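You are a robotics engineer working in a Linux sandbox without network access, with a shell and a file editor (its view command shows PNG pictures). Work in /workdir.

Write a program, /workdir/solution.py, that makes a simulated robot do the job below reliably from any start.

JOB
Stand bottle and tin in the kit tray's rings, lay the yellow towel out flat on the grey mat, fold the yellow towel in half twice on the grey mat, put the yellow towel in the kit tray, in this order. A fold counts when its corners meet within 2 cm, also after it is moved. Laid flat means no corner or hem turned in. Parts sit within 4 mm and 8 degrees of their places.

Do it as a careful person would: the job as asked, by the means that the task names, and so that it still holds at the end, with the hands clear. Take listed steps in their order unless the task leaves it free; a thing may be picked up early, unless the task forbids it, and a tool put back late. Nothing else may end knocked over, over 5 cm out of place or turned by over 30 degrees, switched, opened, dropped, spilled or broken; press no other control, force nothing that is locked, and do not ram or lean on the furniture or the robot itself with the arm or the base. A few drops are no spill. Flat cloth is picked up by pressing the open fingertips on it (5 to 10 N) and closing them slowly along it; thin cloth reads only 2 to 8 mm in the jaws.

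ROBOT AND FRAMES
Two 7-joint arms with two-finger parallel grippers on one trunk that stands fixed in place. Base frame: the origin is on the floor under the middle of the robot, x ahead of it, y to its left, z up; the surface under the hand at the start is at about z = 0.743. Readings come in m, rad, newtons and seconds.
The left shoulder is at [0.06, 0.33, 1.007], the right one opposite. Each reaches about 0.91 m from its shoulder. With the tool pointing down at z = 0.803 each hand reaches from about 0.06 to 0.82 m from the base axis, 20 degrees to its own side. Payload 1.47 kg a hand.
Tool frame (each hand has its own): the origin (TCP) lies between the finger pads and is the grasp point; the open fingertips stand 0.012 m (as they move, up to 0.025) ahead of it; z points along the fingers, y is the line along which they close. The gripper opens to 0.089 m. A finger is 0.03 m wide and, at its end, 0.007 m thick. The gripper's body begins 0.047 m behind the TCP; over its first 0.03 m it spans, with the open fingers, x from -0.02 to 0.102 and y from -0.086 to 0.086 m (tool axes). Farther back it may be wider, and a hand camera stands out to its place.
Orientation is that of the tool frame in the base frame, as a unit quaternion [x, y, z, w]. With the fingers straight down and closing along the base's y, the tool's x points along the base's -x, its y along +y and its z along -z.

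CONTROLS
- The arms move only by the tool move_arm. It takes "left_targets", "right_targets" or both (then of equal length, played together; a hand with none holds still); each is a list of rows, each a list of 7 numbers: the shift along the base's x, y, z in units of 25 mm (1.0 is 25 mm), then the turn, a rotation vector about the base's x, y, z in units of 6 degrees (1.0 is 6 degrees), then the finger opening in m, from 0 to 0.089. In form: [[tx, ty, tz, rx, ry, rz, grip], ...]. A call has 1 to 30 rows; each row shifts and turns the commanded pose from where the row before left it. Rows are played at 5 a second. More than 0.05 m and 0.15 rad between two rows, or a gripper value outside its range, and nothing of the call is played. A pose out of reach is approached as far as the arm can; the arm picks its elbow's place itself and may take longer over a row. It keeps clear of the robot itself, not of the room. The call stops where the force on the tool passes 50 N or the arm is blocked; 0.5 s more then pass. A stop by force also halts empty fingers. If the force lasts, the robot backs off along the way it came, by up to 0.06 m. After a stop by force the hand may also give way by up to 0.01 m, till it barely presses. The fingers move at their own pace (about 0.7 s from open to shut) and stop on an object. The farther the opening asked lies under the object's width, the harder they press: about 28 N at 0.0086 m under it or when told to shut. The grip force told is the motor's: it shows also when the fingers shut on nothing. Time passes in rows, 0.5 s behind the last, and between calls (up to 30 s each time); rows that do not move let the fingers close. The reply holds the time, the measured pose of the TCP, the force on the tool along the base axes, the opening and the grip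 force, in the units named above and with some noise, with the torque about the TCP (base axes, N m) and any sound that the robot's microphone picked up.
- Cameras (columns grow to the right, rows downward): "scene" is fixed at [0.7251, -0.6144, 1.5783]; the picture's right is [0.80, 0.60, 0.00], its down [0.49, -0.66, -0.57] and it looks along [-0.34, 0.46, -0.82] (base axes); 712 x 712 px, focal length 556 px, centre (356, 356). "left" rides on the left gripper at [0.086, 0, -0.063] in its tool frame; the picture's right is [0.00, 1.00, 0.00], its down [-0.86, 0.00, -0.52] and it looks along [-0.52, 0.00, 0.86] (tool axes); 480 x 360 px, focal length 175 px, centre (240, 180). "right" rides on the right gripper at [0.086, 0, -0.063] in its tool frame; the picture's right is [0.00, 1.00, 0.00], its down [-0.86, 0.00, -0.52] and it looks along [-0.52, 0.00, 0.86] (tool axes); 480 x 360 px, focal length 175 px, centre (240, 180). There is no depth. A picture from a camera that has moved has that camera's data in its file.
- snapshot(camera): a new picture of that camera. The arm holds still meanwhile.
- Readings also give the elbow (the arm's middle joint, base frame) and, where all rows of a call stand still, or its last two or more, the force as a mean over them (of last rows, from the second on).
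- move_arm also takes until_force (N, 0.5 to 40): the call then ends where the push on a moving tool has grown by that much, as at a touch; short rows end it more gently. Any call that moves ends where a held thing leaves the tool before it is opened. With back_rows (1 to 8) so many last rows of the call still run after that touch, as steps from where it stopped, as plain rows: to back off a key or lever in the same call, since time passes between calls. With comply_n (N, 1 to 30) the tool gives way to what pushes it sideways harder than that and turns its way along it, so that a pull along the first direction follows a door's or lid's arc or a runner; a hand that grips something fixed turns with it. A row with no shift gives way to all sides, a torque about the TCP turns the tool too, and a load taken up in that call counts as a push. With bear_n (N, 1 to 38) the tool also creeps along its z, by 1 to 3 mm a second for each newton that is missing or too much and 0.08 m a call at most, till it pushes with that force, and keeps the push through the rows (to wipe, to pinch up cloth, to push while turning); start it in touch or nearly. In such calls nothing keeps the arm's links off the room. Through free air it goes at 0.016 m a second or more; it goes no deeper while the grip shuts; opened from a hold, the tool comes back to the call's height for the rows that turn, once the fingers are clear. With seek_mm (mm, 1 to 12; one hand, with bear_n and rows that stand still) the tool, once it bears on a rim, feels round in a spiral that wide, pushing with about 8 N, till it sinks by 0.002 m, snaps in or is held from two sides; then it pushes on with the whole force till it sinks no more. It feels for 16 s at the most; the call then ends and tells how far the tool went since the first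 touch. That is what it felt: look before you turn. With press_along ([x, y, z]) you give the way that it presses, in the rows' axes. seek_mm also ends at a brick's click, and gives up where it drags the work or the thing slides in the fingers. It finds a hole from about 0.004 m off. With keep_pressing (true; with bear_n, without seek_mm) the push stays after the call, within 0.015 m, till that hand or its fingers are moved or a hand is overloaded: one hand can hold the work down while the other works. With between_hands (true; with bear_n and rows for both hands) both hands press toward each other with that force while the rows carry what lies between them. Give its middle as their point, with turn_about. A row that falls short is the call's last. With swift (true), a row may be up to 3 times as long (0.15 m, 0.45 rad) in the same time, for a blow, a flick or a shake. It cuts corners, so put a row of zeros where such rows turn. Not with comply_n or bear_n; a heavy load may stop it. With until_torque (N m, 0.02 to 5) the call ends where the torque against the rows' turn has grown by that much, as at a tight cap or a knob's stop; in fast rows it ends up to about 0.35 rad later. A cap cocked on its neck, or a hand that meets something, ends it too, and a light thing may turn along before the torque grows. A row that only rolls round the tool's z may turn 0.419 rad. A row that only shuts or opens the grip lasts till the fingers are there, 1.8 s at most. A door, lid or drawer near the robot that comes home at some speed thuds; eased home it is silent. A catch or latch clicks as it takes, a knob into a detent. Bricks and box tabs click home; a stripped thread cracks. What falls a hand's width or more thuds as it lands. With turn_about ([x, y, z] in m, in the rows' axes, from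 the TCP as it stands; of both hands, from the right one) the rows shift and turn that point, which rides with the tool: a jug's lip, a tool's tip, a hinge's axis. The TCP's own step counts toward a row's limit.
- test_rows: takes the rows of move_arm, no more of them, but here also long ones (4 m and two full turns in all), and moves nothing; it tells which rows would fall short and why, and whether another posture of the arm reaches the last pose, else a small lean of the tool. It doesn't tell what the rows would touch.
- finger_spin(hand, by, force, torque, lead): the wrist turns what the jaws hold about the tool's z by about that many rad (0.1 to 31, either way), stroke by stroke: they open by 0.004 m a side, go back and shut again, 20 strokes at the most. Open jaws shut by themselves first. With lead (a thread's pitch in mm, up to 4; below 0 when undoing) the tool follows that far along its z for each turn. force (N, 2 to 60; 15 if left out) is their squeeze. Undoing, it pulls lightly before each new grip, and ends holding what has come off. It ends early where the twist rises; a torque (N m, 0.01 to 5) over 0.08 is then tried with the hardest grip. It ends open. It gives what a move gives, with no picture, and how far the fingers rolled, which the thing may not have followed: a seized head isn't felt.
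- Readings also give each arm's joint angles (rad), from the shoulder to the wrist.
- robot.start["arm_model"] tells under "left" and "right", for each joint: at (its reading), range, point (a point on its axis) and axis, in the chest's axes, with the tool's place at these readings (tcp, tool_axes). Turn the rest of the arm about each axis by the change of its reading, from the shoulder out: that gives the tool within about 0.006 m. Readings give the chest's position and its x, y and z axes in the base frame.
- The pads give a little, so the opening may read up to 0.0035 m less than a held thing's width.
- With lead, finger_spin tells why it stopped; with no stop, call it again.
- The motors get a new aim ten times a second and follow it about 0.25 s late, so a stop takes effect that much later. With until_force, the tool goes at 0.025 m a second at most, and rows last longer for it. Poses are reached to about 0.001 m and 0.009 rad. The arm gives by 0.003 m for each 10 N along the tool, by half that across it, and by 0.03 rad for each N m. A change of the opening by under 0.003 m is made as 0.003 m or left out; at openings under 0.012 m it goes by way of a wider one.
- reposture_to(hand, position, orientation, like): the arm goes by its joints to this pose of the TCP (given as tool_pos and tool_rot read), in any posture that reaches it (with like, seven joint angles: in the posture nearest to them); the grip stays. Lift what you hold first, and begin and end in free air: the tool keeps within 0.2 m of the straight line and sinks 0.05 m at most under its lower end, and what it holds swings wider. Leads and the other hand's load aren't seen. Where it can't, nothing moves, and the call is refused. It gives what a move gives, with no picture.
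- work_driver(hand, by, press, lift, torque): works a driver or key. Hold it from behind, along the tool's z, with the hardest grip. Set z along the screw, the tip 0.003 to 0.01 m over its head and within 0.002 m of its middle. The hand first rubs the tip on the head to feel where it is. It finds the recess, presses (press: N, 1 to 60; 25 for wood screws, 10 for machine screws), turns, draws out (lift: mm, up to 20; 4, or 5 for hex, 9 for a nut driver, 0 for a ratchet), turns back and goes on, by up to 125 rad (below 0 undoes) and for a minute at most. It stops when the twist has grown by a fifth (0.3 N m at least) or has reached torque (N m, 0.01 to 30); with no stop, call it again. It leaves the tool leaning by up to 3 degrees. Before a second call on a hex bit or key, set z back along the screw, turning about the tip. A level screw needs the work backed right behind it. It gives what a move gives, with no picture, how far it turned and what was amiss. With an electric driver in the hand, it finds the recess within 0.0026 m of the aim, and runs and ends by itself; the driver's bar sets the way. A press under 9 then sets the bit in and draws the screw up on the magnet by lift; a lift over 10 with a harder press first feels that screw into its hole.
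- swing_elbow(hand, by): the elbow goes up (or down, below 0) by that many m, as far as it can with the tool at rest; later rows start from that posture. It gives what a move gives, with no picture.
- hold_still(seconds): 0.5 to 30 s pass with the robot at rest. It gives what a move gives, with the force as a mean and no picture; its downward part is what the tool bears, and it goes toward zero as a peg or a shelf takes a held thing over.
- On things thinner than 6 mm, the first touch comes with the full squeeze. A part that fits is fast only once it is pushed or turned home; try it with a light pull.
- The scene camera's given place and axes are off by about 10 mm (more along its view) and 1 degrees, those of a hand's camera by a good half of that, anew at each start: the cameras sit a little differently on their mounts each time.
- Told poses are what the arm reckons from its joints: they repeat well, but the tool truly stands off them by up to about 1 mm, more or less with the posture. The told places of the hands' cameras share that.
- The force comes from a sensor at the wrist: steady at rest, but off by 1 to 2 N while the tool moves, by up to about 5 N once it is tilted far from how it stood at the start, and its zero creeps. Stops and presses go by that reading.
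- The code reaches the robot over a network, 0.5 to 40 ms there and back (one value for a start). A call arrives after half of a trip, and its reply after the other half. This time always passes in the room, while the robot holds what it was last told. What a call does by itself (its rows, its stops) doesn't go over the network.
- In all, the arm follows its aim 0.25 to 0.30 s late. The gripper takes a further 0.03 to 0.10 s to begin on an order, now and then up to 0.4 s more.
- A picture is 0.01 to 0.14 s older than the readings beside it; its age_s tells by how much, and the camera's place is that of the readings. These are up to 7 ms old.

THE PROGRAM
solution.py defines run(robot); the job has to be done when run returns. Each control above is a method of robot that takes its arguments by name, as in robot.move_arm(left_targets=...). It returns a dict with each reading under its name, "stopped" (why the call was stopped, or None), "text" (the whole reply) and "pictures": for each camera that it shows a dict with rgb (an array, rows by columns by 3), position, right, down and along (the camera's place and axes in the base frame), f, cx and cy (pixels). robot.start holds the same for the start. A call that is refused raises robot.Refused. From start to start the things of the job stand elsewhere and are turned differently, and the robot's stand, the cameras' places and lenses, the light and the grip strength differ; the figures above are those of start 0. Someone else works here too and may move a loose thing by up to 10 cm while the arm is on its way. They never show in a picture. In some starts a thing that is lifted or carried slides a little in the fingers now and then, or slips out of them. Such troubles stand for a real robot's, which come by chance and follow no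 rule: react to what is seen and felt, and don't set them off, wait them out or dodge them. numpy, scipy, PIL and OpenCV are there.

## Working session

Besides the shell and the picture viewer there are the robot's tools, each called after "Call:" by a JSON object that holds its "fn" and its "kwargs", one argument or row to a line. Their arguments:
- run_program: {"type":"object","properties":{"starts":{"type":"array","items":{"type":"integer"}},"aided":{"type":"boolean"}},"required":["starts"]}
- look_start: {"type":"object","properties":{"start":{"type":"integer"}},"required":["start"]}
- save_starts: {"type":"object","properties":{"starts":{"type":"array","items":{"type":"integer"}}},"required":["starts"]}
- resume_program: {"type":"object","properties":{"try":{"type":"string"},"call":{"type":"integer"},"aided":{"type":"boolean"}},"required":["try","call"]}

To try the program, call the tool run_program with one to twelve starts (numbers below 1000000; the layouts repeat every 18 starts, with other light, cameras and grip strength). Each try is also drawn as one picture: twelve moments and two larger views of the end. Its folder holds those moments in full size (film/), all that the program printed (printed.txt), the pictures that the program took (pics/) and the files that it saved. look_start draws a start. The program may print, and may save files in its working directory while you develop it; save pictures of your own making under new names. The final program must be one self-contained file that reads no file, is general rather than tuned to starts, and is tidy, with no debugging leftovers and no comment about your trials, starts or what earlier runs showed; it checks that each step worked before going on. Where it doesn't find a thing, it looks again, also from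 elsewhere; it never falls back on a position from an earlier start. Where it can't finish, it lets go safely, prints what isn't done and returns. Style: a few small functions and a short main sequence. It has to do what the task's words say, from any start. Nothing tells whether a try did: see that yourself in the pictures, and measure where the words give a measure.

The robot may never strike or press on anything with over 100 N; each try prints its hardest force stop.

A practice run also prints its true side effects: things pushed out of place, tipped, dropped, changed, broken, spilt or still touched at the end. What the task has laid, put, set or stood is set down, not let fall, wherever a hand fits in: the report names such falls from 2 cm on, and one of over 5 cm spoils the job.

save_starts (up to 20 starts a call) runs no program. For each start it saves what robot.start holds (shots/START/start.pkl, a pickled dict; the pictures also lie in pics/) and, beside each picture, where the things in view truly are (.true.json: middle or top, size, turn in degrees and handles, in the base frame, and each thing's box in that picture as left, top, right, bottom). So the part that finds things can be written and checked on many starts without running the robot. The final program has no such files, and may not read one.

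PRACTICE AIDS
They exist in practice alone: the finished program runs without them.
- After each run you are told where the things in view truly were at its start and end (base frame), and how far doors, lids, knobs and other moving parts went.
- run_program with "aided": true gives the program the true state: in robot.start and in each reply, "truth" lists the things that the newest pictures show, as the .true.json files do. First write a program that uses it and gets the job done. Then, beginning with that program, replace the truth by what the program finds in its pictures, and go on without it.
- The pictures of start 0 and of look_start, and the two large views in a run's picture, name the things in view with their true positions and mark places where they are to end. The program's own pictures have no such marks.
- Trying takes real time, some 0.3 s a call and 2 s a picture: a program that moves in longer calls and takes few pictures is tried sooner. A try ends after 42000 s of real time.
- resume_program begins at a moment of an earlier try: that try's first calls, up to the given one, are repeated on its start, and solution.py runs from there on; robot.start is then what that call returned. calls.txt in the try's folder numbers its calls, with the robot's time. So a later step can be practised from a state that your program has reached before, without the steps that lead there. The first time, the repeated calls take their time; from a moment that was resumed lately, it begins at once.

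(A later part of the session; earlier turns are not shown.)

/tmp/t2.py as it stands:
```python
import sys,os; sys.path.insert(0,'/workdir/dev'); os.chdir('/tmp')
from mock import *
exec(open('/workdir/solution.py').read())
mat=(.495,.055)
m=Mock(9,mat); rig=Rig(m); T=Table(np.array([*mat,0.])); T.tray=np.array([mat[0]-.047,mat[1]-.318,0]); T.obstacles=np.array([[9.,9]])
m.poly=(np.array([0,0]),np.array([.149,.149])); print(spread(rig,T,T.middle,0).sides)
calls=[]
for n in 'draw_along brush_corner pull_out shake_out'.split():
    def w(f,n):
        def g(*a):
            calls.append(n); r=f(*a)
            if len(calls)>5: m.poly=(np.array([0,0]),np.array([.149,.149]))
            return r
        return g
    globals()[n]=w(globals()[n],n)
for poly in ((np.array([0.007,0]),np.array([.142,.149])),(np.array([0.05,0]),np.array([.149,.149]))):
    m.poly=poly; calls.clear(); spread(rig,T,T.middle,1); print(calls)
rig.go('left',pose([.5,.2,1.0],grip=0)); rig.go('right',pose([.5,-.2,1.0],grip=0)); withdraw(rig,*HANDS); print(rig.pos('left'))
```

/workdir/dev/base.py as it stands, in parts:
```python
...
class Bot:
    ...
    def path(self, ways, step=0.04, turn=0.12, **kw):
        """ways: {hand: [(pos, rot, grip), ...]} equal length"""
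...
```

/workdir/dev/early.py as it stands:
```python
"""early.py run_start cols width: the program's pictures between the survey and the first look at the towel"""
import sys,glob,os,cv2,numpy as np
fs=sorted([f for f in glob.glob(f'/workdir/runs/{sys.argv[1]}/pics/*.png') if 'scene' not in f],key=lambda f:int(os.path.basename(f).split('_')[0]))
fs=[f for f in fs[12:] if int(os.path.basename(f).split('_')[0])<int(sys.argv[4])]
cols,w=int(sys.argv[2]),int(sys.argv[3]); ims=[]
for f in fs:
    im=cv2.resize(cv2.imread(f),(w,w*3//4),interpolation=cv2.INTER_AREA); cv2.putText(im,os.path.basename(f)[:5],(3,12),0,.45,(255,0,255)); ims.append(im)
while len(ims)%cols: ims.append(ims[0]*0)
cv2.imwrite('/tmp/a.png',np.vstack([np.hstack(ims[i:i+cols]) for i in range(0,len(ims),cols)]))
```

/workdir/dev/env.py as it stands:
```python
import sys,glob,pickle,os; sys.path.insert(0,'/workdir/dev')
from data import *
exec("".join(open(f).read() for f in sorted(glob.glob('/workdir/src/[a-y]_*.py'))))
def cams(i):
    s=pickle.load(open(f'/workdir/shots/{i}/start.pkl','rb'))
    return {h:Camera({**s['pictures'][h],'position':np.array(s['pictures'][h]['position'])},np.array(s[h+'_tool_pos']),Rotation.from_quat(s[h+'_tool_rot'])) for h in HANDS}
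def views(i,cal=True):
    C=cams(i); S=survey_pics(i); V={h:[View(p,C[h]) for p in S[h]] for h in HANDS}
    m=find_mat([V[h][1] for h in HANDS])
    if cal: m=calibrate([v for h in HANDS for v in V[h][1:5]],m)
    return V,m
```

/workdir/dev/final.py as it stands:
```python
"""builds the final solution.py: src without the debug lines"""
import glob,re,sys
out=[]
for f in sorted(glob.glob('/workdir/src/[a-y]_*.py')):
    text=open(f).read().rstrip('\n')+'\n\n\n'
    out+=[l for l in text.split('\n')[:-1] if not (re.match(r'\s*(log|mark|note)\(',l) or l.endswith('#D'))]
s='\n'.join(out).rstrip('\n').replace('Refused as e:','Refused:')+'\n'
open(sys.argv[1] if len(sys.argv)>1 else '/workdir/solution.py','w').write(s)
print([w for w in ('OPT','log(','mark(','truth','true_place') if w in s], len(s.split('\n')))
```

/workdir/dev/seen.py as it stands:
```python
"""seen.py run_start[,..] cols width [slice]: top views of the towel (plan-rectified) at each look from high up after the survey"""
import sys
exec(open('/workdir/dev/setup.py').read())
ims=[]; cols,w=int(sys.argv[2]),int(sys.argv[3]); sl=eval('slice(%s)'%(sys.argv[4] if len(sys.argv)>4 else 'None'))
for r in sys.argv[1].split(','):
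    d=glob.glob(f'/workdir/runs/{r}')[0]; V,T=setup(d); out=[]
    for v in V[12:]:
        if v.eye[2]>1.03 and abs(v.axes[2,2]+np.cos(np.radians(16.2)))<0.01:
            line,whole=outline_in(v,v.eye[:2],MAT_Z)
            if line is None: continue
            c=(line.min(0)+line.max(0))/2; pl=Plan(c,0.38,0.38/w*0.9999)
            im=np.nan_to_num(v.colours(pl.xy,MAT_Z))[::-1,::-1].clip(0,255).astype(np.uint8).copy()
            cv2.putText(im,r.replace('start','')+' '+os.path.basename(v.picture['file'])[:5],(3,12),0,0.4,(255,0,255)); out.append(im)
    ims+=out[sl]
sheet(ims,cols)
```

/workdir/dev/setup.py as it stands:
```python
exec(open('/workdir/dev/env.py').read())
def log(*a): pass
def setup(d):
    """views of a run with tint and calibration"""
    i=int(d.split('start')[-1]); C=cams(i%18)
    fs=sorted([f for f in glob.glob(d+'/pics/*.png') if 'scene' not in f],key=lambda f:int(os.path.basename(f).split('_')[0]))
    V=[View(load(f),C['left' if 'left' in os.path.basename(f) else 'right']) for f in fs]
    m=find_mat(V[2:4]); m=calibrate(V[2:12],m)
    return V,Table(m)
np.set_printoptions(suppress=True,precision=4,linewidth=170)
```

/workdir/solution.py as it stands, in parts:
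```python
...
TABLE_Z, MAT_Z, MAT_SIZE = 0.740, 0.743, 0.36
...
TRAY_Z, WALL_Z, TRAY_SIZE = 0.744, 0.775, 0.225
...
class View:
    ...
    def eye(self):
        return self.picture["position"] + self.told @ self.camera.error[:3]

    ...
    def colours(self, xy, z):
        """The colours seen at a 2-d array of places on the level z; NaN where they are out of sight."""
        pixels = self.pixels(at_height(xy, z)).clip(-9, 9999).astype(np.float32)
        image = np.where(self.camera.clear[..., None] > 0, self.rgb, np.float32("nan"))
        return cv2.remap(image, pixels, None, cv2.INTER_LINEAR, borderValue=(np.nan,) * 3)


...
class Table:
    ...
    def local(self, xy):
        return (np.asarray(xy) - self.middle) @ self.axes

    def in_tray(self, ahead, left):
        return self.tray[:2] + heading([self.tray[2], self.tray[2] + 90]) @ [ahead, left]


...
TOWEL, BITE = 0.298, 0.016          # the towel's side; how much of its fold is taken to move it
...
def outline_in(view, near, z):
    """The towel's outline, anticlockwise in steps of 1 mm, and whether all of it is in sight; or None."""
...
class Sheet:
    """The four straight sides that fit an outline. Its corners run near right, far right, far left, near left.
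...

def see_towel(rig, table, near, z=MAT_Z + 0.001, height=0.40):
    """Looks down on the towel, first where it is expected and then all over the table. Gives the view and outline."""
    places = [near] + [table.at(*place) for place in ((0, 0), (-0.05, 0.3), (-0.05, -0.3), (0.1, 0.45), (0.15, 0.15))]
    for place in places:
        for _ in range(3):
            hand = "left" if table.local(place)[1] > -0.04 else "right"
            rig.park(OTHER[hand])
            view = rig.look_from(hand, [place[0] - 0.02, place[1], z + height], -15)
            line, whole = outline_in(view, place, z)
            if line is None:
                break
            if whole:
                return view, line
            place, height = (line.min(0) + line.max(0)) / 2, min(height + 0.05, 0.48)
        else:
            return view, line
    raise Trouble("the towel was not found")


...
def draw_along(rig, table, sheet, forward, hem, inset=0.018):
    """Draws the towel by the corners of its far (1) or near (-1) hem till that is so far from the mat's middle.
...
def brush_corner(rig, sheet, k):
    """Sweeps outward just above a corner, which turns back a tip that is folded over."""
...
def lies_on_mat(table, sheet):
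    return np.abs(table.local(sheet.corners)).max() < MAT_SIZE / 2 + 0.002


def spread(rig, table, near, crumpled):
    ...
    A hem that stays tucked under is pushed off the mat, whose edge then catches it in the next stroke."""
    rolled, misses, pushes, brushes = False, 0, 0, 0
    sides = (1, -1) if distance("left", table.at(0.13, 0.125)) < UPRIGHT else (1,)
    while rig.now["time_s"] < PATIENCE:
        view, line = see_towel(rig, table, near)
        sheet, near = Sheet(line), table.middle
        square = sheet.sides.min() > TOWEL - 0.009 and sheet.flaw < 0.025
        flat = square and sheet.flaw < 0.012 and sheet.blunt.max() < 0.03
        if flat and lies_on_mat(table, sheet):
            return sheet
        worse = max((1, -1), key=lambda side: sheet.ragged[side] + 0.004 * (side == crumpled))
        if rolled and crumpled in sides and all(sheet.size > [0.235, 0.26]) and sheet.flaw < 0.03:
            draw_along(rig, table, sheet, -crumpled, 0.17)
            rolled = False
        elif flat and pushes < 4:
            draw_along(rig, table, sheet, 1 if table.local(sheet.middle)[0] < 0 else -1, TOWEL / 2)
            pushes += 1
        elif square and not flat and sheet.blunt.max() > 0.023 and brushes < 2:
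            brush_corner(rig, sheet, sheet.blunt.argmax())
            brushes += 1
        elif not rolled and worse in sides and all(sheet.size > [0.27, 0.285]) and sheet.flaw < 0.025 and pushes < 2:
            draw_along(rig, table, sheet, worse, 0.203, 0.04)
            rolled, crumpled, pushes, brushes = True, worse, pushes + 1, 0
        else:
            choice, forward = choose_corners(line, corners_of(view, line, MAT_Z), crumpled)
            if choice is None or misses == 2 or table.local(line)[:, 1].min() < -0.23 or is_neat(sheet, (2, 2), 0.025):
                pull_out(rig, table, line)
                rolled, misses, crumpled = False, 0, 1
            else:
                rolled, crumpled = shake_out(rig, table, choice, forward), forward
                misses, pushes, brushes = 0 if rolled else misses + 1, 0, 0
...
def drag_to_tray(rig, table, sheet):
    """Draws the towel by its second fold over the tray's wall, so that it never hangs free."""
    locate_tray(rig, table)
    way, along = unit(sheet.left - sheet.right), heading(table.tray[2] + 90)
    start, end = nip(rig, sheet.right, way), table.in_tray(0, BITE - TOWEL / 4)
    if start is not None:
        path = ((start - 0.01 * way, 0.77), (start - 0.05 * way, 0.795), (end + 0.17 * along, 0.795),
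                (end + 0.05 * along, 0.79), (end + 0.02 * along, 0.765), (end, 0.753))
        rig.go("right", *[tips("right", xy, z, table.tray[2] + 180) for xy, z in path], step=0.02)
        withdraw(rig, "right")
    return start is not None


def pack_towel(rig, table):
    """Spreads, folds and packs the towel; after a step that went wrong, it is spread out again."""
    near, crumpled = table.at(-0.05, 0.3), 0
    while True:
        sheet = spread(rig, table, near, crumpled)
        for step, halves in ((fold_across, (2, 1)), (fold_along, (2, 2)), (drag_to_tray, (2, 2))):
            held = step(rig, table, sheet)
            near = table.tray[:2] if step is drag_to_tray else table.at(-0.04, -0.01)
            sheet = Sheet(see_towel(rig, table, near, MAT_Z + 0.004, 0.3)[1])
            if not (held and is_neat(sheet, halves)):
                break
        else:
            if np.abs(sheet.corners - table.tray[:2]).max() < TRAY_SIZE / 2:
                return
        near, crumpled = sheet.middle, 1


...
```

View /workdir/runs/100_start80/film.png

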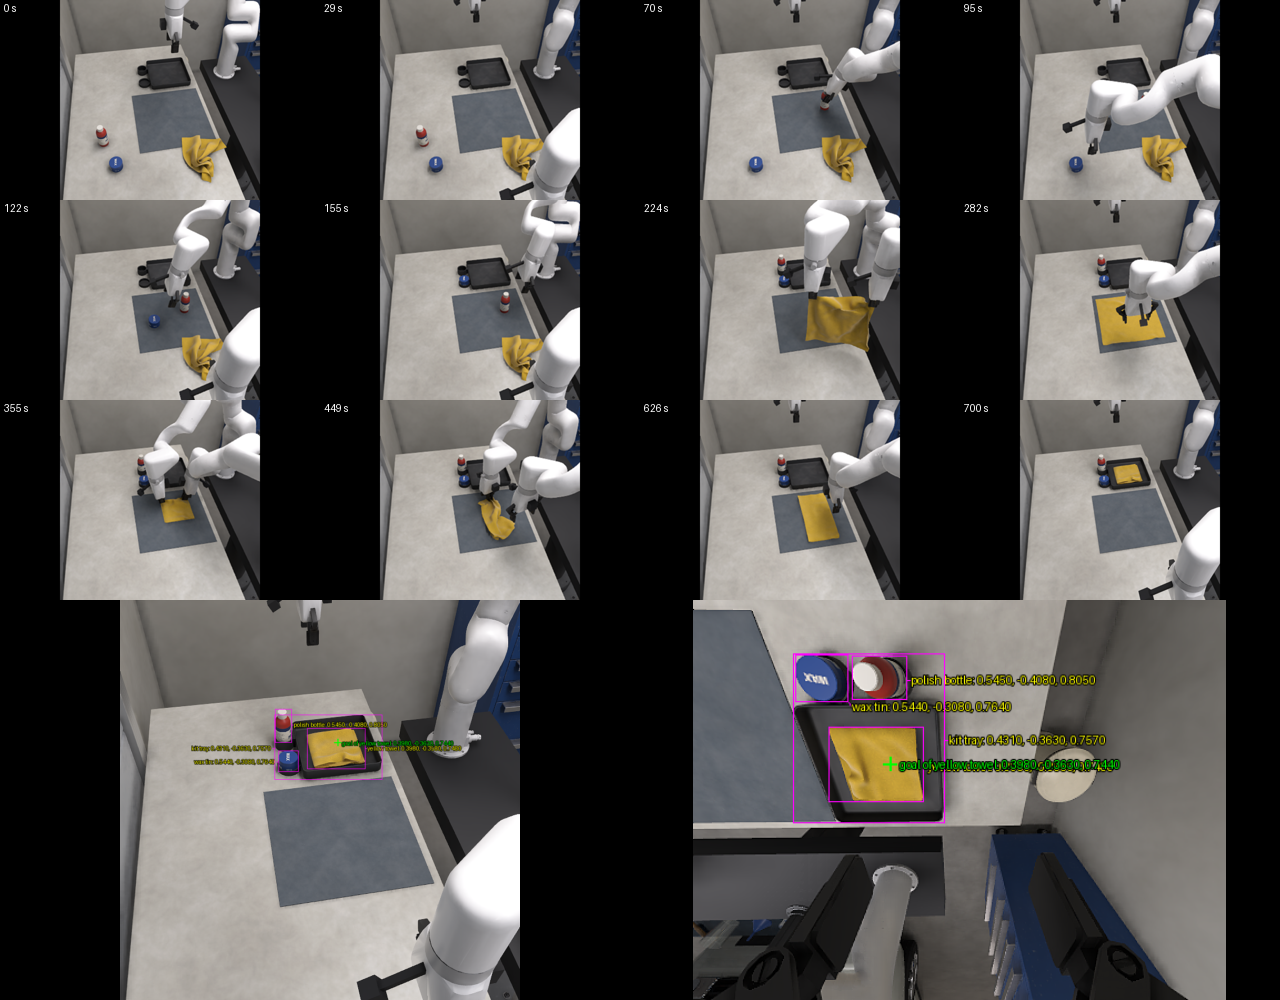

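```bash
cd /workdir; python3 - <<'EOF'
import glob
F={p:open(p).read() for p in glob.glob('src/*.py')}
def rep(a,b):
    hit=[p for p in F if a in F[p]]
    assert len(hit)==1 and F[hit[0]].count(a)==1,(hit,a); F[hit[0]]=F[hit[0]].replace(a,b)
rep('''def see_towel(rig''','''def is_wrinkled(view, sheet):
    """Whether the folded towel shows a dark groove, which draws the upper corners in unseen by the outline."""
    inner = sheet.middle + 0.85 * (sheet.corners - sheet.middle)
    grid = np.linspace(np.linspace(*inner[[0, 3]], 128), np.linspace(*inner[[1, 2]], 128), 128)
    shade = ndimage.gaussian_filter(view.colours(grid, MAT_Z + 0.004)[..., :2].sum(-1), 1.5)
    return np.max(ndimage.grey_closing(shade, 15) / shade) > 1.22


def see_towel(rig''')
rep('''            sheet = Sheet(see_towel(rig, table, near, MAT_Z + 0.004, 0.3)[1])
''','''            view, line = see_towel(rig, table, near, MAT_Z + 0.004, 0.3)
            sheet = Sheet(line)
''')
rep('''            if np.abs(sheet.corners - table.tray[:2]).max() < TRAY_SIZE / 2:
''','''            if np.abs(sheet.corners - table.tray[:2]).max() < TRAY_SIZE / 2 and not is_wrinkled(view, sheet):
''')
rep('''table.in_tray(0, BITE - TOWEL / 4)''','''table.in_tray(0, 0.6 * BITE - TOWEL / 4)''')
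rep('''        if flat and lies_on_mat(table, sheet):
            return sheet
''','''        eared = square and sheet.blunt.max() > 0.0245 and brushes < 2
        if flat and not eared and lies_on_mat(table, sheet):
            return sheet
''')
rep('''        elif flat and pushes < 4:
            log("CENTRE")
            draw_along(rig, table, sheet, 1 if table.local(sheet.middle)[0] < 0 else -1, TOWEL / 2)
            pushes += 1
        elif square and not flat and sheet.blunt.max() > 0.023 and brushes < 2:
            log("BRUSH")
            brush_corner(rig, sheet, sheet.blunt.argmax())
            brushes += 1
''','''        elif eared:
            log("BRUSH")
            brush_corner(rig, sheet, sheet.blunt.argmax())
            brushes += 1
        elif flat and pushes < 4:
            log("CENTRE")
            draw_along(rig, table, sheet, 1 if table.local(sheet.middle)[0] < 0 else -1, TOWEL / 2)
            pushes += 1
''')
for p,s in F.items(): open(p,'w').write(s)
EOF
python3 dev/final.py; python3 /tmp/t2.py; awk 'length>120{print FNR": "$0}' solution.py; sed -n '/^def spread/,/^# ---/p' solution.py; sed -n '/^def pack_towel/,$p' solution.py
cat > /tmp/t3.py <<'EOF'
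exec(open('/workdir/dev/setup.py').read())
for s,n in ((80,'458'),(86,'595'),(82,'463')):
    V,T=setup(f'/workdir/runs/100_start{s}'); v=[v for v in V if os.path.basename(v.picture['file']).startswith(n)][0]
    sh=Sheet(outline_in(v,v.eye[:2],MAT_Z+.004)[0]); print(s,is_wrinkled(v,sh))
EOF
python3 /tmp/t3.py
```

```text
[] 1233
[0.29764447 0.298      0.29758054 0.29800001]
['draw_along', 'draw_along', 'draw_along', 'draw_along', 'shake_out', 'draw_along']
['draw_along', 'draw_along', 'draw_along', 'draw_along', 'shake_out', 'draw_along']
[0.5   0.2   0.895]
def spread(rig, table, near, crumpled):
    """Shakes the towel out and strokes it till it lies flat on the mat; gives its sides.
    A hem that stays tucked under is pushed off the mat, whose edge then catches it in the next stroke."""
    rolled, misses, pushes, brushes = False, 0, 0, 0
    sides = (1, -1) if distance("left", table.at(0.13, 0.125)) < UPRIGHT else (1,)
    while rig.now["time_s"] < PATIENCE:
        view, line = see_towel(rig, table, near)
        sheet, near = Sheet(line), table.middle
        square = sheet.sides.min() > TOWEL - 0.009 and sheet.flaw < 0.025
        flat = square and sheet.flaw < 0.012 and sheet.blunt.max() < 0.03
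        eared = square and sheet.blunt.max() > 0.0245 and brushes < 2
        if flat and not eared and lies_on_mat(table, sheet):
            return sheet
        worse = max((1, -1), key=lambda side: sheet.ragged[side] + 0.004 * (side == crumpled))
        if rolled and crumpled in sides and all(sheet.size > [0.235, 0.26]) and sheet.flaw < 0.03:
            draw_along(rig, table, sheet, -crumpled, 0.17)
            rolled = False
        elif eared:
            brush_corner(rig, sheet, sheet.blunt.argmax())
            brushes += 1
        elif flat and pushes < 4:
            draw_along(rig, table, sheet, 1 if table.local(sheet.middle)[0] < 0 else -1, TOWEL / 2)
            pushes += 1
        elif not rolled and worse in sides and all(sheet.size > [0.27, 0.285]) and sheet.flaw < 0.025 and pushes < 2:
            draw_along(rig, table, sheet, worse, 0.203, 0.04)
            rolled, crumpled, pushes, brushes = True, worse, pushes + 1, 0
        else:
            choice, forward = choose_corners(line, corners_of(view, line, MAT_Z), crumpled)
            if choice is None or misses == 2 or table.local(line)[:, 1].min() < -0.23 or is_neat(sheet, (2, 2), 0.025):
                pull_out(rig, table, line)
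                rolled, misses, crumpled = False, 0, 1
            else:
                rolled, crumpled = shake_out(rig, table, choice, forward), forward
                misses, pushes, brushes = 0 if rolled else misses + 1, 0, 0
    raise Trouble("the towel could not be laid flat and folded in time")


# ---------------------------------------------------------------- folding and packing the towel
def pack_towel(rig, table):
    """Spreads, folds and packs the towel; after a step that went wrong, it is spread out again."""
    near, crumpled = table.at(-0.05, 0.3), 0
    while True:
        sheet = spread(rig, table, near, crumpled)
        for step, halves in ((fold_across, (2, 1)), (fold_along, (2, 2)), (drag_to_tray, (2, 2))):
            held = step(rig, table, sheet)
            near = table.tray[:2] if step is drag_to_tray else table.at(-0.04, -0.01)
            view, line = see_towel(rig, table, near, MAT_Z + 0.004, 0.3)
            sheet = Sheet(line)
            if not (held and is_neat(sheet, halves)):
                break
        else:
            if np.abs(sheet.corners - table.tray[:2]).max() < TRAY_SIZE / 2 and not is_wrinkled(view, sheet):
                return
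        near, crumpled = sheet.middle, 1


def run(robot):
    rig = Rig(robot)
    steps = {"bottle and tin are not both in their rings": stand_in_rings,
             "the towel is not spread, folded and packed": pack_towel}
    try:
        table = survey(rig)
        for undone, step in list(steps.items()):
            step(rig, table)
            del steps[undone]
    except (Trouble, robot.Refused) as trouble:
        print(f"Stopped, as {trouble}:", "; ".join(steps))
        set_down(rig)
        rig.move({h: [pose(grip=OPEN), pose()] for h in HANDS})
    for hand in HANDS:
        rig.park(hand)
80 True
86 False
82 False
```

```bash
cd /workdir; cp solution.py sol_101.py; rm -rf src_101; cp -r src src_101
```

```text
(no output)
```

Call:
{"fn": "run_program", "kwargs": {
  "starts": [90,91,92,93,94,95,96,97,98,99,100,101]
}}

```text
start 90: the program ran to its end; ended at 542 s after 340 calls; force stops 0; side effects: none; picture: runs/101_start90/film.png
truly, at the start (base frame, m): polish bottle middle [0.681, 0.111, 0.801], turned -45.0 degrees; wax tin middle [0.585, 0.234, 0.76], turned -76.0 degrees; yellow towel middle [0.304, 0.205, 0.758], its own corners [[0.215, 0.309, 0.759], [0.288, 0.253, 0.741], [0.276, 0.049, 0.744], [0.428, 0.167, 0.741]], 32% lying open; grey mat top [0.395, -0.095, 0.743], turned -90.0 degrees; kit tray top [0.348, -0.413, 0.744], turned -90.0 degrees; kit tray middle [0.381, -0.413, 0.757], turned -90.0 degrees
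truly, at the end (base frame, m): polish bottle middle [0.494, -0.458, 0.805], turned -46.0 degrees; wax tin middle [0.493, -0.359, 0.764], turned -77.0 degrees; yellow towel middle [0.349, -0.414, 0.748], its own corners [[0.279, -0.342, 0.749], [0.283, -0.347, 0.745], [0.279, -0.343, 0.746], [0.28, -0.34, 0.748]], 26% lying open; grey mat top [0.395, -0.095, 0.743], turned -90.0 degrees; kit tray top [0.348, -0.413, 0.744], turned -90.0 degrees; kit tray middle [0.381, -0.413, 0.757], turned -90.0 degrees

start 91: the program ran to its end; ended at 420 s after 263 calls; force stops 0; side effects: none; picture: runs/101_start91/film.png
truly, at the start (base frame, m): polish bottle middle [0.513, 0.303, 0.801], turned 85.0 degrees; wax tin middle [0.767, 0.144, 0.76], turned -64.0 degrees; yellow towel middle [0.395, 0.305, 0.756], its own corners [[0.327, 0.399, 0.751], [0.398, 0.33, 0.741], [0.296, 0.213, 0.741], [0.468, 0.221, 0.741]], 26% lying open; grey mat top [0.445, -0.045, 0.743], turned -90.0 degrees; kit tray top [0.398, -0.363, 0.744], turned -90.0 degrees; kit tray middle [0.43, -0.363, 0.757], turned -90.0 degrees
truly, at the end (base frame, m): polish bottle middle [0.537, -0.408, 0.805], turned 86.0 degrees; wax tin middle [0.534, -0.308, 0.764], turned -64.0 degrees; yellow towel middle [0.391, -0.365, 0.747], its own corners [[0.319, -0.295, 0.749], [0.322, -0.3, 0.745], [0.32, -0.295, 0.746], [0.321, -0.294, 0.748]], 27% lying open; grey mat top [0.445, -0.045, 0.743], turned -90.0 degrees; kit tray top [0.391, -0.364, 0.744], turned -90.0 degrees; kit tray middle [0.423, -0.364, 0.757], turned -90.0 degrees

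start 92: the program ran to its end; ended at 375 s after 245 calls; force stops 0; side effects: none; picture: runs/101_start92/film.png
truly, at the start (base frame, m): polish bottle middle [0.691, 0.236, 0.801], turned 76.0 degrees; wax tin middle [0.814, 0.286, 0.76], turned 43.0 degrees; yellow towel middle [0.453, 0.32, 0.755], its own corners [[0.362, 0.393, 0.741], [0.436, 0.34, 0.741], [0.409, 0.172, 0.764], [0.578, 0.328, 0.745]], 35% lying open; grey mat top [0.545, 0.005, 0.743], turned -90.0 degrees; kit tray top [0.498, -0.313, 0.744], turned -90.0 degrees; kit tray middle [0.53, -0.313, 0.757], turned -90.0 degrees
truly, at the end (base frame, m): polish bottle middle [0.644, -0.358, 0.805], turned 76.0 degrees; wax tin middle [0.643, -0.259, 0.764], turned 43.0 degrees; yellow towel middle [0.497, -0.314, 0.747], its own corners [[0.427, -0.241, 0.75], [0.433, -0.245, 0.745], [0.43, -0.242, 0.746], [0.429, -0.241, 0.748]], 26% lying open; grey mat top [0.545, 0.005, 0.743], turned -90.0 degrees; kit tray top [0.498, -0.313, 0.744], turned -90.0 degrees; kit tray middle [0.531, -0.313, 0.757], turned -90.0 degrees

start 93: the program ran to its end; ended at 512 s after 339 calls; force stops 0; side effects: none; picture: runs/101_start93/film.png
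truly, at the start (base frame, m): polish bottle middle [0.846, -0.016, 0.801], turned 137.0 degrees; wax tin middle [0.715, 0.279, 0.76], turned -62.0 degrees; yellow towel middle [0.551, 0.187, 0.758], its own corners [[0.512, 0.303, 0.741], [0.544, 0.19, 0.741], [0.454, 0.096, 0.741], [0.655, 0.164, 0.741]], 31% lying open; grey mat top [0.595, -0.145, 0.743], turned -90.0 degrees; kit tray top [0.548, -0.463, 0.744], turned -90.0 degrees; kit tray middle [0.581, -0.463, 0.757], turned -90.0 degrees
truly, at the end (base frame, m): polish bottle middle [0.695, -0.508, 0.805], turned 146.0 degrees; wax tin middle [0.695, -0.407, 0.764], turned -57.0 degrees; yellow towel middle [0.543, -0.458, 0.747], its own corners [[0.468, -0.39, 0.749], [0.474, -0.393, 0.745], [0.476, -0.387, 0.745], [0.472, -0.387, 0.748]], 27% lying open; grey mat top [0.595, -0.145, 0.743], turned -90.0 degrees; kit tray top [0.548, -0.463, 0.744], turned -90.0 degrees; kit tray middle [0.581, -0.463, 0.757], turned -90.0 degrees

start 94: the program ran to its end; ended at 671 s after 401 calls; force stops 0; side effects: none; picture: runs/101_start94/film.png
truly, at the start (base frame, m): polish bottle middle [0.745, 0.207, 0.801], turned 35.0 degrees; wax tin middle [0.651, 0.274, 0.76], turned -24.0 degrees; yellow towel middle [0.459, 0.233, 0.76], its own corners [[0.39, 0.332, 0.745], [0.451, 0.253, 0.741], [0.365, 0.117, 0.745], [0.566, 0.243, 0.741]], 32% lying open; grey mat top [0.545, -0.045, 0.743], turned -90.0 degrees; kit tray top [0.498, -0.363, 0.744], turned -90.0 degrees; kit tray middle [0.531, -0.363, 0.757], turned -90.0 degrees
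truly, at the end (base frame, m): polish bottle middle [0.645, -0.407, 0.805], turned 34.0 degrees; wax tin middle [0.644, -0.307, 0.764], turned -35.0 degrees; yellow towel middle [0.499, -0.363, 0.748], its own corners [[0.431, -0.292, 0.752], [0.43, -0.295, 0.745], [0.431, -0.292, 0.746], [0.433, -0.289, 0.751]], 26% lying open; grey mat top [0.545, -0.045, 0.743], turned -90.0 degrees; kit tray top [0.498, -0.363, 0.744], turned -90.0 degrees; kit tray middle [0.531, -0.363, 0.757], turned -90.0 degrees

start 95: the program ran to its end; ended at 828 s after 492 calls; force stops 3, the hardest at 50 N; side effects: none; picture: runs/101_start95/film.png
truly, at the start (base frame, m): polish bottle middle [0.609, 0.13, 0.801], turned -66.0 degrees; wax tin middle [0.717, 0.163, 0.76], turned -120.0 degrees; yellow towel middle [0.346, 0.161, 0.757], its own corners [[0.287, 0.253, 0.748], [0.345, 0.186, 0.741], [0.261, 0.137, 0.741], [0.45, 0.163, 0.742]], 26% lying open; grey mat top [0.395, -0.095, 0.743], turned -90.0 degrees; kit tray top [0.348, -0.413, 0.744], turned -90.0 degrees; kit tray middle [0.381, -0.413, 0.757], turned -90.0 degrees
truly, at the end (base frame, m): polish bottle middle [0.493, -0.456, 0.805], turned -62.0 degrees; wax tin middle [0.492, -0.354, 0.764], turned -120.0 degrees; yellow towel middle [0.348, -0.412, 0.748], its own corners [[0.28, -0.34, 0.748], [0.279, -0.344, 0.745], [0.277, -0.341, 0.746], [0.281, -0.338, 0.747]], 26% lying open; grey mat top [0.395, -0.095, 0.743], turned -90.0 degrees; kit tray top [0.348, -0.412, 0.744], turned -89.0 degrees; kit tray middle [0.38, -0.412, 0.757], turned -89.0 degrees

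start 96: the program ran to its end; ended at 422 s after 276 calls; force stops 0; side effects: none; picture: runs/101_start96/film.png
truly, at the start (base frame, m): polish bottle middle [0.773, 0.082, 0.801], turned -170.0 degrees; wax tin middle [0.69, 0.185, 0.76], turned 98.0 degrees; yellow towel middle [0.523, 0.149, 0.757], its own corners [[0.465, 0.263, 0.752], [0.515, 0.179, 0.741], [0.451, 0.023, 0.778], [0.638, 0.136, 0.741]], 32% lying open; grey mat top [0.595, -0.145, 0.743], turned -90.0 degrees; kit tray top [0.548, -0.463, 0.744], turned -90.0 degrees; kit tray middle [0.581, -0.463, 0.757], turned -90.0 degrees
truly, at the end (base frame, m): polish bottle middle [0.695, -0.509, 0.805], turned 1.0 degrees; wax tin middle [0.694, -0.409, 0.764], turned 100.0 degrees; yellow towel middle [0.547, -0.465, 0.748], its own corners [[0.476, -0.393, 0.748], [0.479, -0.398, 0.745], [0.482, -0.395, 0.746], [0.479, -0.393, 0.747]], 27% lying open; grey mat top [0.595, -0.145, 0.743], turned -90.0 degrees; kit tray top [0.548, -0.463, 0.744], turned -90.0 degrees; kit tray middle [0.581, -0.463, 0.757], turned -90.0 degrees

start 97: the program ran to its end; ended at 375 s after 245 calls; force stops 0; side effects: none; picture: runs/101_start97/film.png
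truly, at the start (base frame, m): polish bottle middle [0.748, 0.154, 0.801], turned 49.0 degrees; wax tin middle [0.687, 0.246, 0.76], turned 42.0 degrees; yellow towel middle [0.399, 0.289, 0.759], its own corners [[0.367, 0.412, 0.746], [0.408, 0.316, 0.741], [0.297, 0.175, 0.746], [0.462, 0.195, 0.741]], 28% lying open; grey mat top [0.495, 0.005, 0.743], turned -90.0 degrees; kit tray top [0.448, -0.313, 0.744], turned -90.0 degrees; kit tray middle [0.481, -0.313, 0.757], turned -90.0 degrees
truly, at the end (base frame, m): polish bottle middle [0.595, -0.357, 0.805], turned 51.0 degrees; wax tin middle [0.593, -0.257, 0.764], turned 42.0 degrees; yellow towel middle [0.448, -0.314, 0.748], its own corners [[0.376, -0.242, 0.749], [0.382, -0.247, 0.745], [0.382, -0.244, 0.746], [0.378, -0.243, 0.748]], 26% lying open; grey mat top [0.495, 0.005, 0.743], turned -90.0 degrees; kit tray top [0.448, -0.313, 0.744], turned -90.0 degrees; kit tray middle [0.481, -0.313, 0.757], turned -90.0 degrees

start 98: the program ran to its end; ended at 387 s after 243 calls; force stops 0; side effects: none; picture: runs/101_start98/film.png
truly, at the start (base frame, m): polish bottle middle [0.78, 0.052, 0.801], turned -105.0 degrees; wax tin middle [0.73, 0.181, 0.76], turned 85.0 degrees; yellow towel middle [0.362, 0.205, 0.757], its own corners [[0.357, 0.321, 0.744], [0.374, 0.238, 0.741], [0.232, 0.171, 0.74], [0.422, 0.088, 0.746]], 30% lying open; grey mat top [0.445, -0.045, 0.743], turned -90.0 degrees; kit tray top [0.398, -0.363, 0.744], turned -90.0 degrees; kit tray middle [0.43, -0.363, 0.757], turned -90.0 degrees
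truly, at the end (base frame, m): polish bottle middle [0.545, -0.407, 0.805], turned -105.0 degrees; wax tin middle [0.543, -0.308, 0.764], turned 84.0 degrees; yellow towel middle [0.397, -0.366, 0.748], its own corners [[0.328, -0.294, 0.746], [0.329, -0.295, 0.748], [0.328, -0.295, 0.75], [0.328, -0.299, 0.745]], 26% lying open; grey mat top [0.445, -0.045, 0.743], turned -90.0 degrees; kit tray top [0.398, -0.363, 0.744], turned -90.0 degrees; kit tray middle [0.431, -0.363, 0.757], turned -90.0 degrees

start 99: the program ran to its end; ended at 634 s after 386 calls; force stops 0; side effects: none; picture: runs/101_start99/film.png
truly, at the start (base frame, m): polish bottle middle [0.6, 0.387, 0.801], turned -93.0 degrees; wax tin middle [0.655, 0.302, 0.76], turned -116.0 degrees; yellow towel middle [0.461, 0.377, 0.756], its own corners [[0.405, 0.49, 0.752], [0.448, 0.404, 0.741], [0.35, 0.267, 0.741], [0.557, 0.339, 0.742]], 34% lying open; grey mat top [0.495, 0.055, 0.743], turned -90.0 degrees; kit tray top [0.448, -0.263, 0.744], turned -90.0 degrees; kit tray middle [0.481, -0.263, 0.757], turned -90.0 degrees
truly, at the end (base frame, m): polish bottle middle [0.595, -0.309, 0.805], turned -93.0 degrees; wax tin middle [0.595, -0.208, 0.764], turned -116.0 degrees; yellow towel middle [0.445, -0.264, 0.748], its own corners [[0.375, -0.192, 0.752], [0.378, -0.198, 0.745], [0.376, -0.193, 0.746], [0.375, -0.192, 0.75]], 27% lying open; grey mat top [0.495, 0.055, 0.743], turned -90.0 degrees; kit tray top [0.448, -0.263, 0.744], turned -90.0 degrees; kit tray middle [0.481, -0.263, 0.757], turned -90.0 degrees

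start 100: the program ran to its end; ended at 562 s after 346 calls; force stops 0; side effects: none; picture: runs/101_start100/film.png
truly, at the start (base frame, m): polish bottle middle [0.806, 0.181, 0.801], turned 40.0 degrees; wax tin middle [0.611, 0.387, 0.76], turned -168.0 degrees; yellow towel middle [0.473, 0.28, 0.757], its own corners [[0.391, 0.377, 0.746], [0.456, 0.328, 0.744], [0.424, 0.145, 0.777], [0.585, 0.224, 0.741]], 32% lying open; grey mat top [0.545, -0.045, 0.743], turned -90.0 degrees; kit tray top [0.498, -0.363, 0.744], turned -90.0 degrees; kit tray middle [0.53, -0.363, 0.757], turned -90.0 degrees
truly, at the end (base frame, m): polish bottle middle [0.645, -0.409, 0.805], turned 42.0 degrees; wax tin middle [0.644, -0.308, 0.764], turned -168.0 degrees; yellow towel middle [0.5, -0.365, 0.748], its own corners [[0.43, -0.293, 0.749], [0.433, -0.299, 0.745], [0.431, -0.294, 0.746], [0.431, -0.293, 0.748]], 27% lying open; grey mat top [0.545, -0.045, 0.743], turned -90.0 degrees; kit tray top [0.498, -0.363, 0.744], turned -90.0 degrees; kit tray middle [0.531, -0.363, 0.757], turned -90.0 degrees

start 101: the program ran to its end; ended at 573 s after 353 calls; force stops 0; side effects: none; picture: runs/101_start101/film.png
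truly, at the start (base frame, m): polish bottle middle [0.707, 0.098, 0.801], turned -65.0 degrees; wax tin middle [0.605, 0.294, 0.76], turned 21.0 degrees; yellow towel middle [0.345, 0.244, 0.758], its own corners [[0.263, 0.33, 0.745], [0.341, 0.282, 0.741], [0.25, 0.152, 0.761], [0.445, 0.175, 0.743]], 29% lying open; grey mat top [0.445, -0.045, 0.743], turned -90.0 degrees; kit tray top [0.398, -0.363, 0.744], turned -90.0 degrees; kit tray middle [0.431, -0.363, 0.757], turned -90.0 degrees
truly, at the end (base frame, m): polish bottle middle [0.54, -0.4, 0.805], turned -66.0 degrees; wax tin middle [0.537, -0.301, 0.764], turned 14.0 degrees; yellow towel middle [0.395, -0.361, 0.748], its own corners [[0.325, -0.289, 0.748], [0.329, -0.293, 0.745], [0.329, -0.287, 0.746], [0.326, -0.288, 0.748]], 26% lying open; grey mat top [0.445, -0.045, 0.743], turned -90.0 degrees; kit tray top [0.393, -0.36, 0.744], turned -89.0 degrees; kit tray middle [0.426, -0.359, 0.757], turned -89.0 degrees
```

```bash
cd /workdir; cmp solution.py sol_101.py && echo same; for s in $(seq 90 101); do echo -n "$s:[$(head -c 200 runs/101_start$s/printed.txt)] "; done; echo; cat > /tmp/end2.py <<'EOF'
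import numpy as np
E={90:([.494,-.458],[.493,-.359],[.348,-.413,0],[[0.279,-0.342,0.749],[0.283,-0.347,0.745],[0.279,-0.343,0.746],[0.28,-0.34,0.748]]),
91:([.537,-.408],[.534,-.308],[.391,-.364,0],[[0.319,-0.295,0.749],[0.322,-0.3,0.745],[0.32,-0.295,0.746],[0.321,-0.294,0.748]]),
92:([.644,-.358],[.643,-.259],[.498,-.313,0],[[0.427,-0.241,0.75],[0.433,-0.245,0.745],[0.43,-0.242,0.746],[0.429,-0.241,0.748]]),
93:([.695,-.508],[.695,-.407],[.548,-.463,0],[[0.468,-0.39,0.749],[0.474,-0.393,0.745],[0.476,-0.387,0.745],[0.472,-0.387,0.748]]),
94:([.645,-.407],[.644,-.307],[.498,-.363,0],[[0.431,-0.292,0.752],[0.43,-0.295,0.745],[0.431,-0.292,0.746],[0.433,-0.289,0.751]]),
95:([.493,-.456],[.492,-.354],[.348,-.412,1],[[0.28,-0.34,0.748],[0.279,-0.344,0.745],[0.277,-0.341,0.746],[0.281,-0.338,0.747]]),
96:([.695,-.509],[.694,-.409],[.548,-.463,0],[[0.476,-0.393,0.748],[0.479,-0.398,0.745],[0.482,-0.395,0.746],[0.479,-0.393,0.747]]),
97:([.595,-.357],[.593,-.257],[.448,-.313,0],[[0.376,-0.242,0.749],[0.382,-0.247,0.745],[0.382,-0.244,0.746],[0.378,-0.243,0.748]]),
98:([.545,-.407],[.543,-.308],[.398,-.363,0],[[0.328,-0.294,0.746],[0.329,-0.295,0.748],[0.328,-0.295,0.75],[0.328,-0.299,0.745]]),
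99:([.595,-.309],[.595,-.208],[.448,-.263,0],[[0.375,-0.192,0.752],[0.378,-0.198,0.745],[0.376,-0.193,0.746],[0.375,-0.192,0.75]]),
100:([.645,-.409],[.644,-.308],[.498,-.363,0],[[0.43,-0.293,0.749],[0.433,-0.299,0.745],[0.431,-0.294,0.746],[0.431,-0.293,0.748]]),
101:([.54,-.4],[.537,-.301],[.393,-.36,1],[[0.325,-0.289,0.748],[0.329,-0.293,0.745],[0.329,-0.287,0.746],[0.326,-0.288,0.748]])}
for s,(b,t,tr,c) in E.items():
    a=np.radians(tr[2]); R=np.array([[np.cos(a),-np.sin(a)],[np.sin(a),np.cos(a)]]); c=np.array(c)
    print(s,'bottle %.1f tin %.1f corners %.1f'%(1e3*np.linalg.norm(b-(tr[:2]+R@[.1455,-.045])),1e3*np.linalg.norm(t-(tr[:2]+R@[.1455,.055])),1e3*np.linalg.norm(c[:,None]-c,axis=2).max()))
EOF
python3 /tmp/end2.py; python3 dev/flats.py 101 90,91,92,93,94,95,96,97,98,99,100,101; cp /tmp/a.png /tmp/b.png; python3 dev/seen.py 101_start95,101_start94,101_start99 8 240
```

```text
same
90:[] 91:[] 92:[] 93:[] 94:[] 95:[] 96:[] 97:[] 98:[] 99:[] 100:[] 101:[] 
90 bottle 0.5 tin 1.1 corners 8.2
91 bottle 1.1 tin 2.7 corners 7.1
92 bottle 0.5 tin 1.1 corners 8.8
93 bottle 1.5 tin 1.8 corners 9.4
94 bottle 1.8 tin 1.1 corners 9.0
95 bottle 2.0 tin 0.7 corners 6.6
96 bottle 1.8 tin 1.1 corners 6.6
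97 bottle 1.8 tin 1.1 corners 8.8
98 bottle 1.8 tin 0.5 corners 6.4
99 bottle 1.8 tin 1.5 corners 9.7
100 bottle 1.8 tin 0.5 corners 7.8
101 bottle 2.6 tin 1.6 corners 6.6
90 317 [300 297 294 301] f6 b[21 19 19 20] m164 | 336 [300 152 294 152] f7 | 365 [154 149 152 149] f6 | 382 [154 152 154 150] f5
91 232 [297 299 300 298] f6 b[25 18 20 19] m160 | 252 [298 147 298 150] f5 | 281 [153 150 153 150] f7 | 298 [152 150 152 150] f4
92 215 [296 299 301 292] f6 b[20 21 19 19] m161 | 236 [298 146 297 151] f6 | 263 [153 149 153 152] f6 | 280 [154 152 152 150] f7
93 317 [296 297 301 299] f5 b[22 20 20 19] m164 | 337 [299 146 299 151] f5 | 363 [158 147 154 156] f8 | 380 [154 150 154 156] f5
94 383 [301 301 294 296] f5 b[19 20 19 22] m166 | 402 [301 150 297 150] f5 | 431 [153 147 152 153] f7 | 447 [156 150 153 152] f7
95 477 [302 297 295 301] f6 b[21 19 20 20] m163 | 495 [301 152 299 152] f5 | 524 [154 149 152 153] f7 | 540 [155 152 153 153] f6
96 249 [297 298 300 298] f7 b[23 20 20 19] m165 | 269 [298 149 297 149] f5 | 296 [153 145 153 151] f4 | 313 [154 147 154 154] f4
97 215 [295 300 300 295] f6 b[21 18 18 18] m157 | 235 [297 150 297 150] f5 | 264 [153 146 153 152] f6 | 282 [153 148 153 154] f4
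98 211 [300 293 289 300] f6 b[20 18 19 22] m163 | 231 [300 148 296 148] f7 | 261 [149 148 153 148] f6 | 278 [153 151 153 149] f5
99 367 [297 297 301 297] f4 b[22 19 20 19] m160 | 386 [299 148 297 148] f5 | 415 [151 148 154 150] f6 | 432 [153 150 153 150] f5
100 327 [302 300 294 300] f7 b[20 19 20 20] m164 | 347 [300 150 300 150] f6 | 373 [156 149 150 151] f7 | 390 [153 150 153 151] f6
101 332 [303 299 293 300] f5 b[21 19 20 19] m166 | 351 [301 150 297 150] f4 | 378 [153 147 153 152] f5 | 395 [155 151 154 154] f6
```

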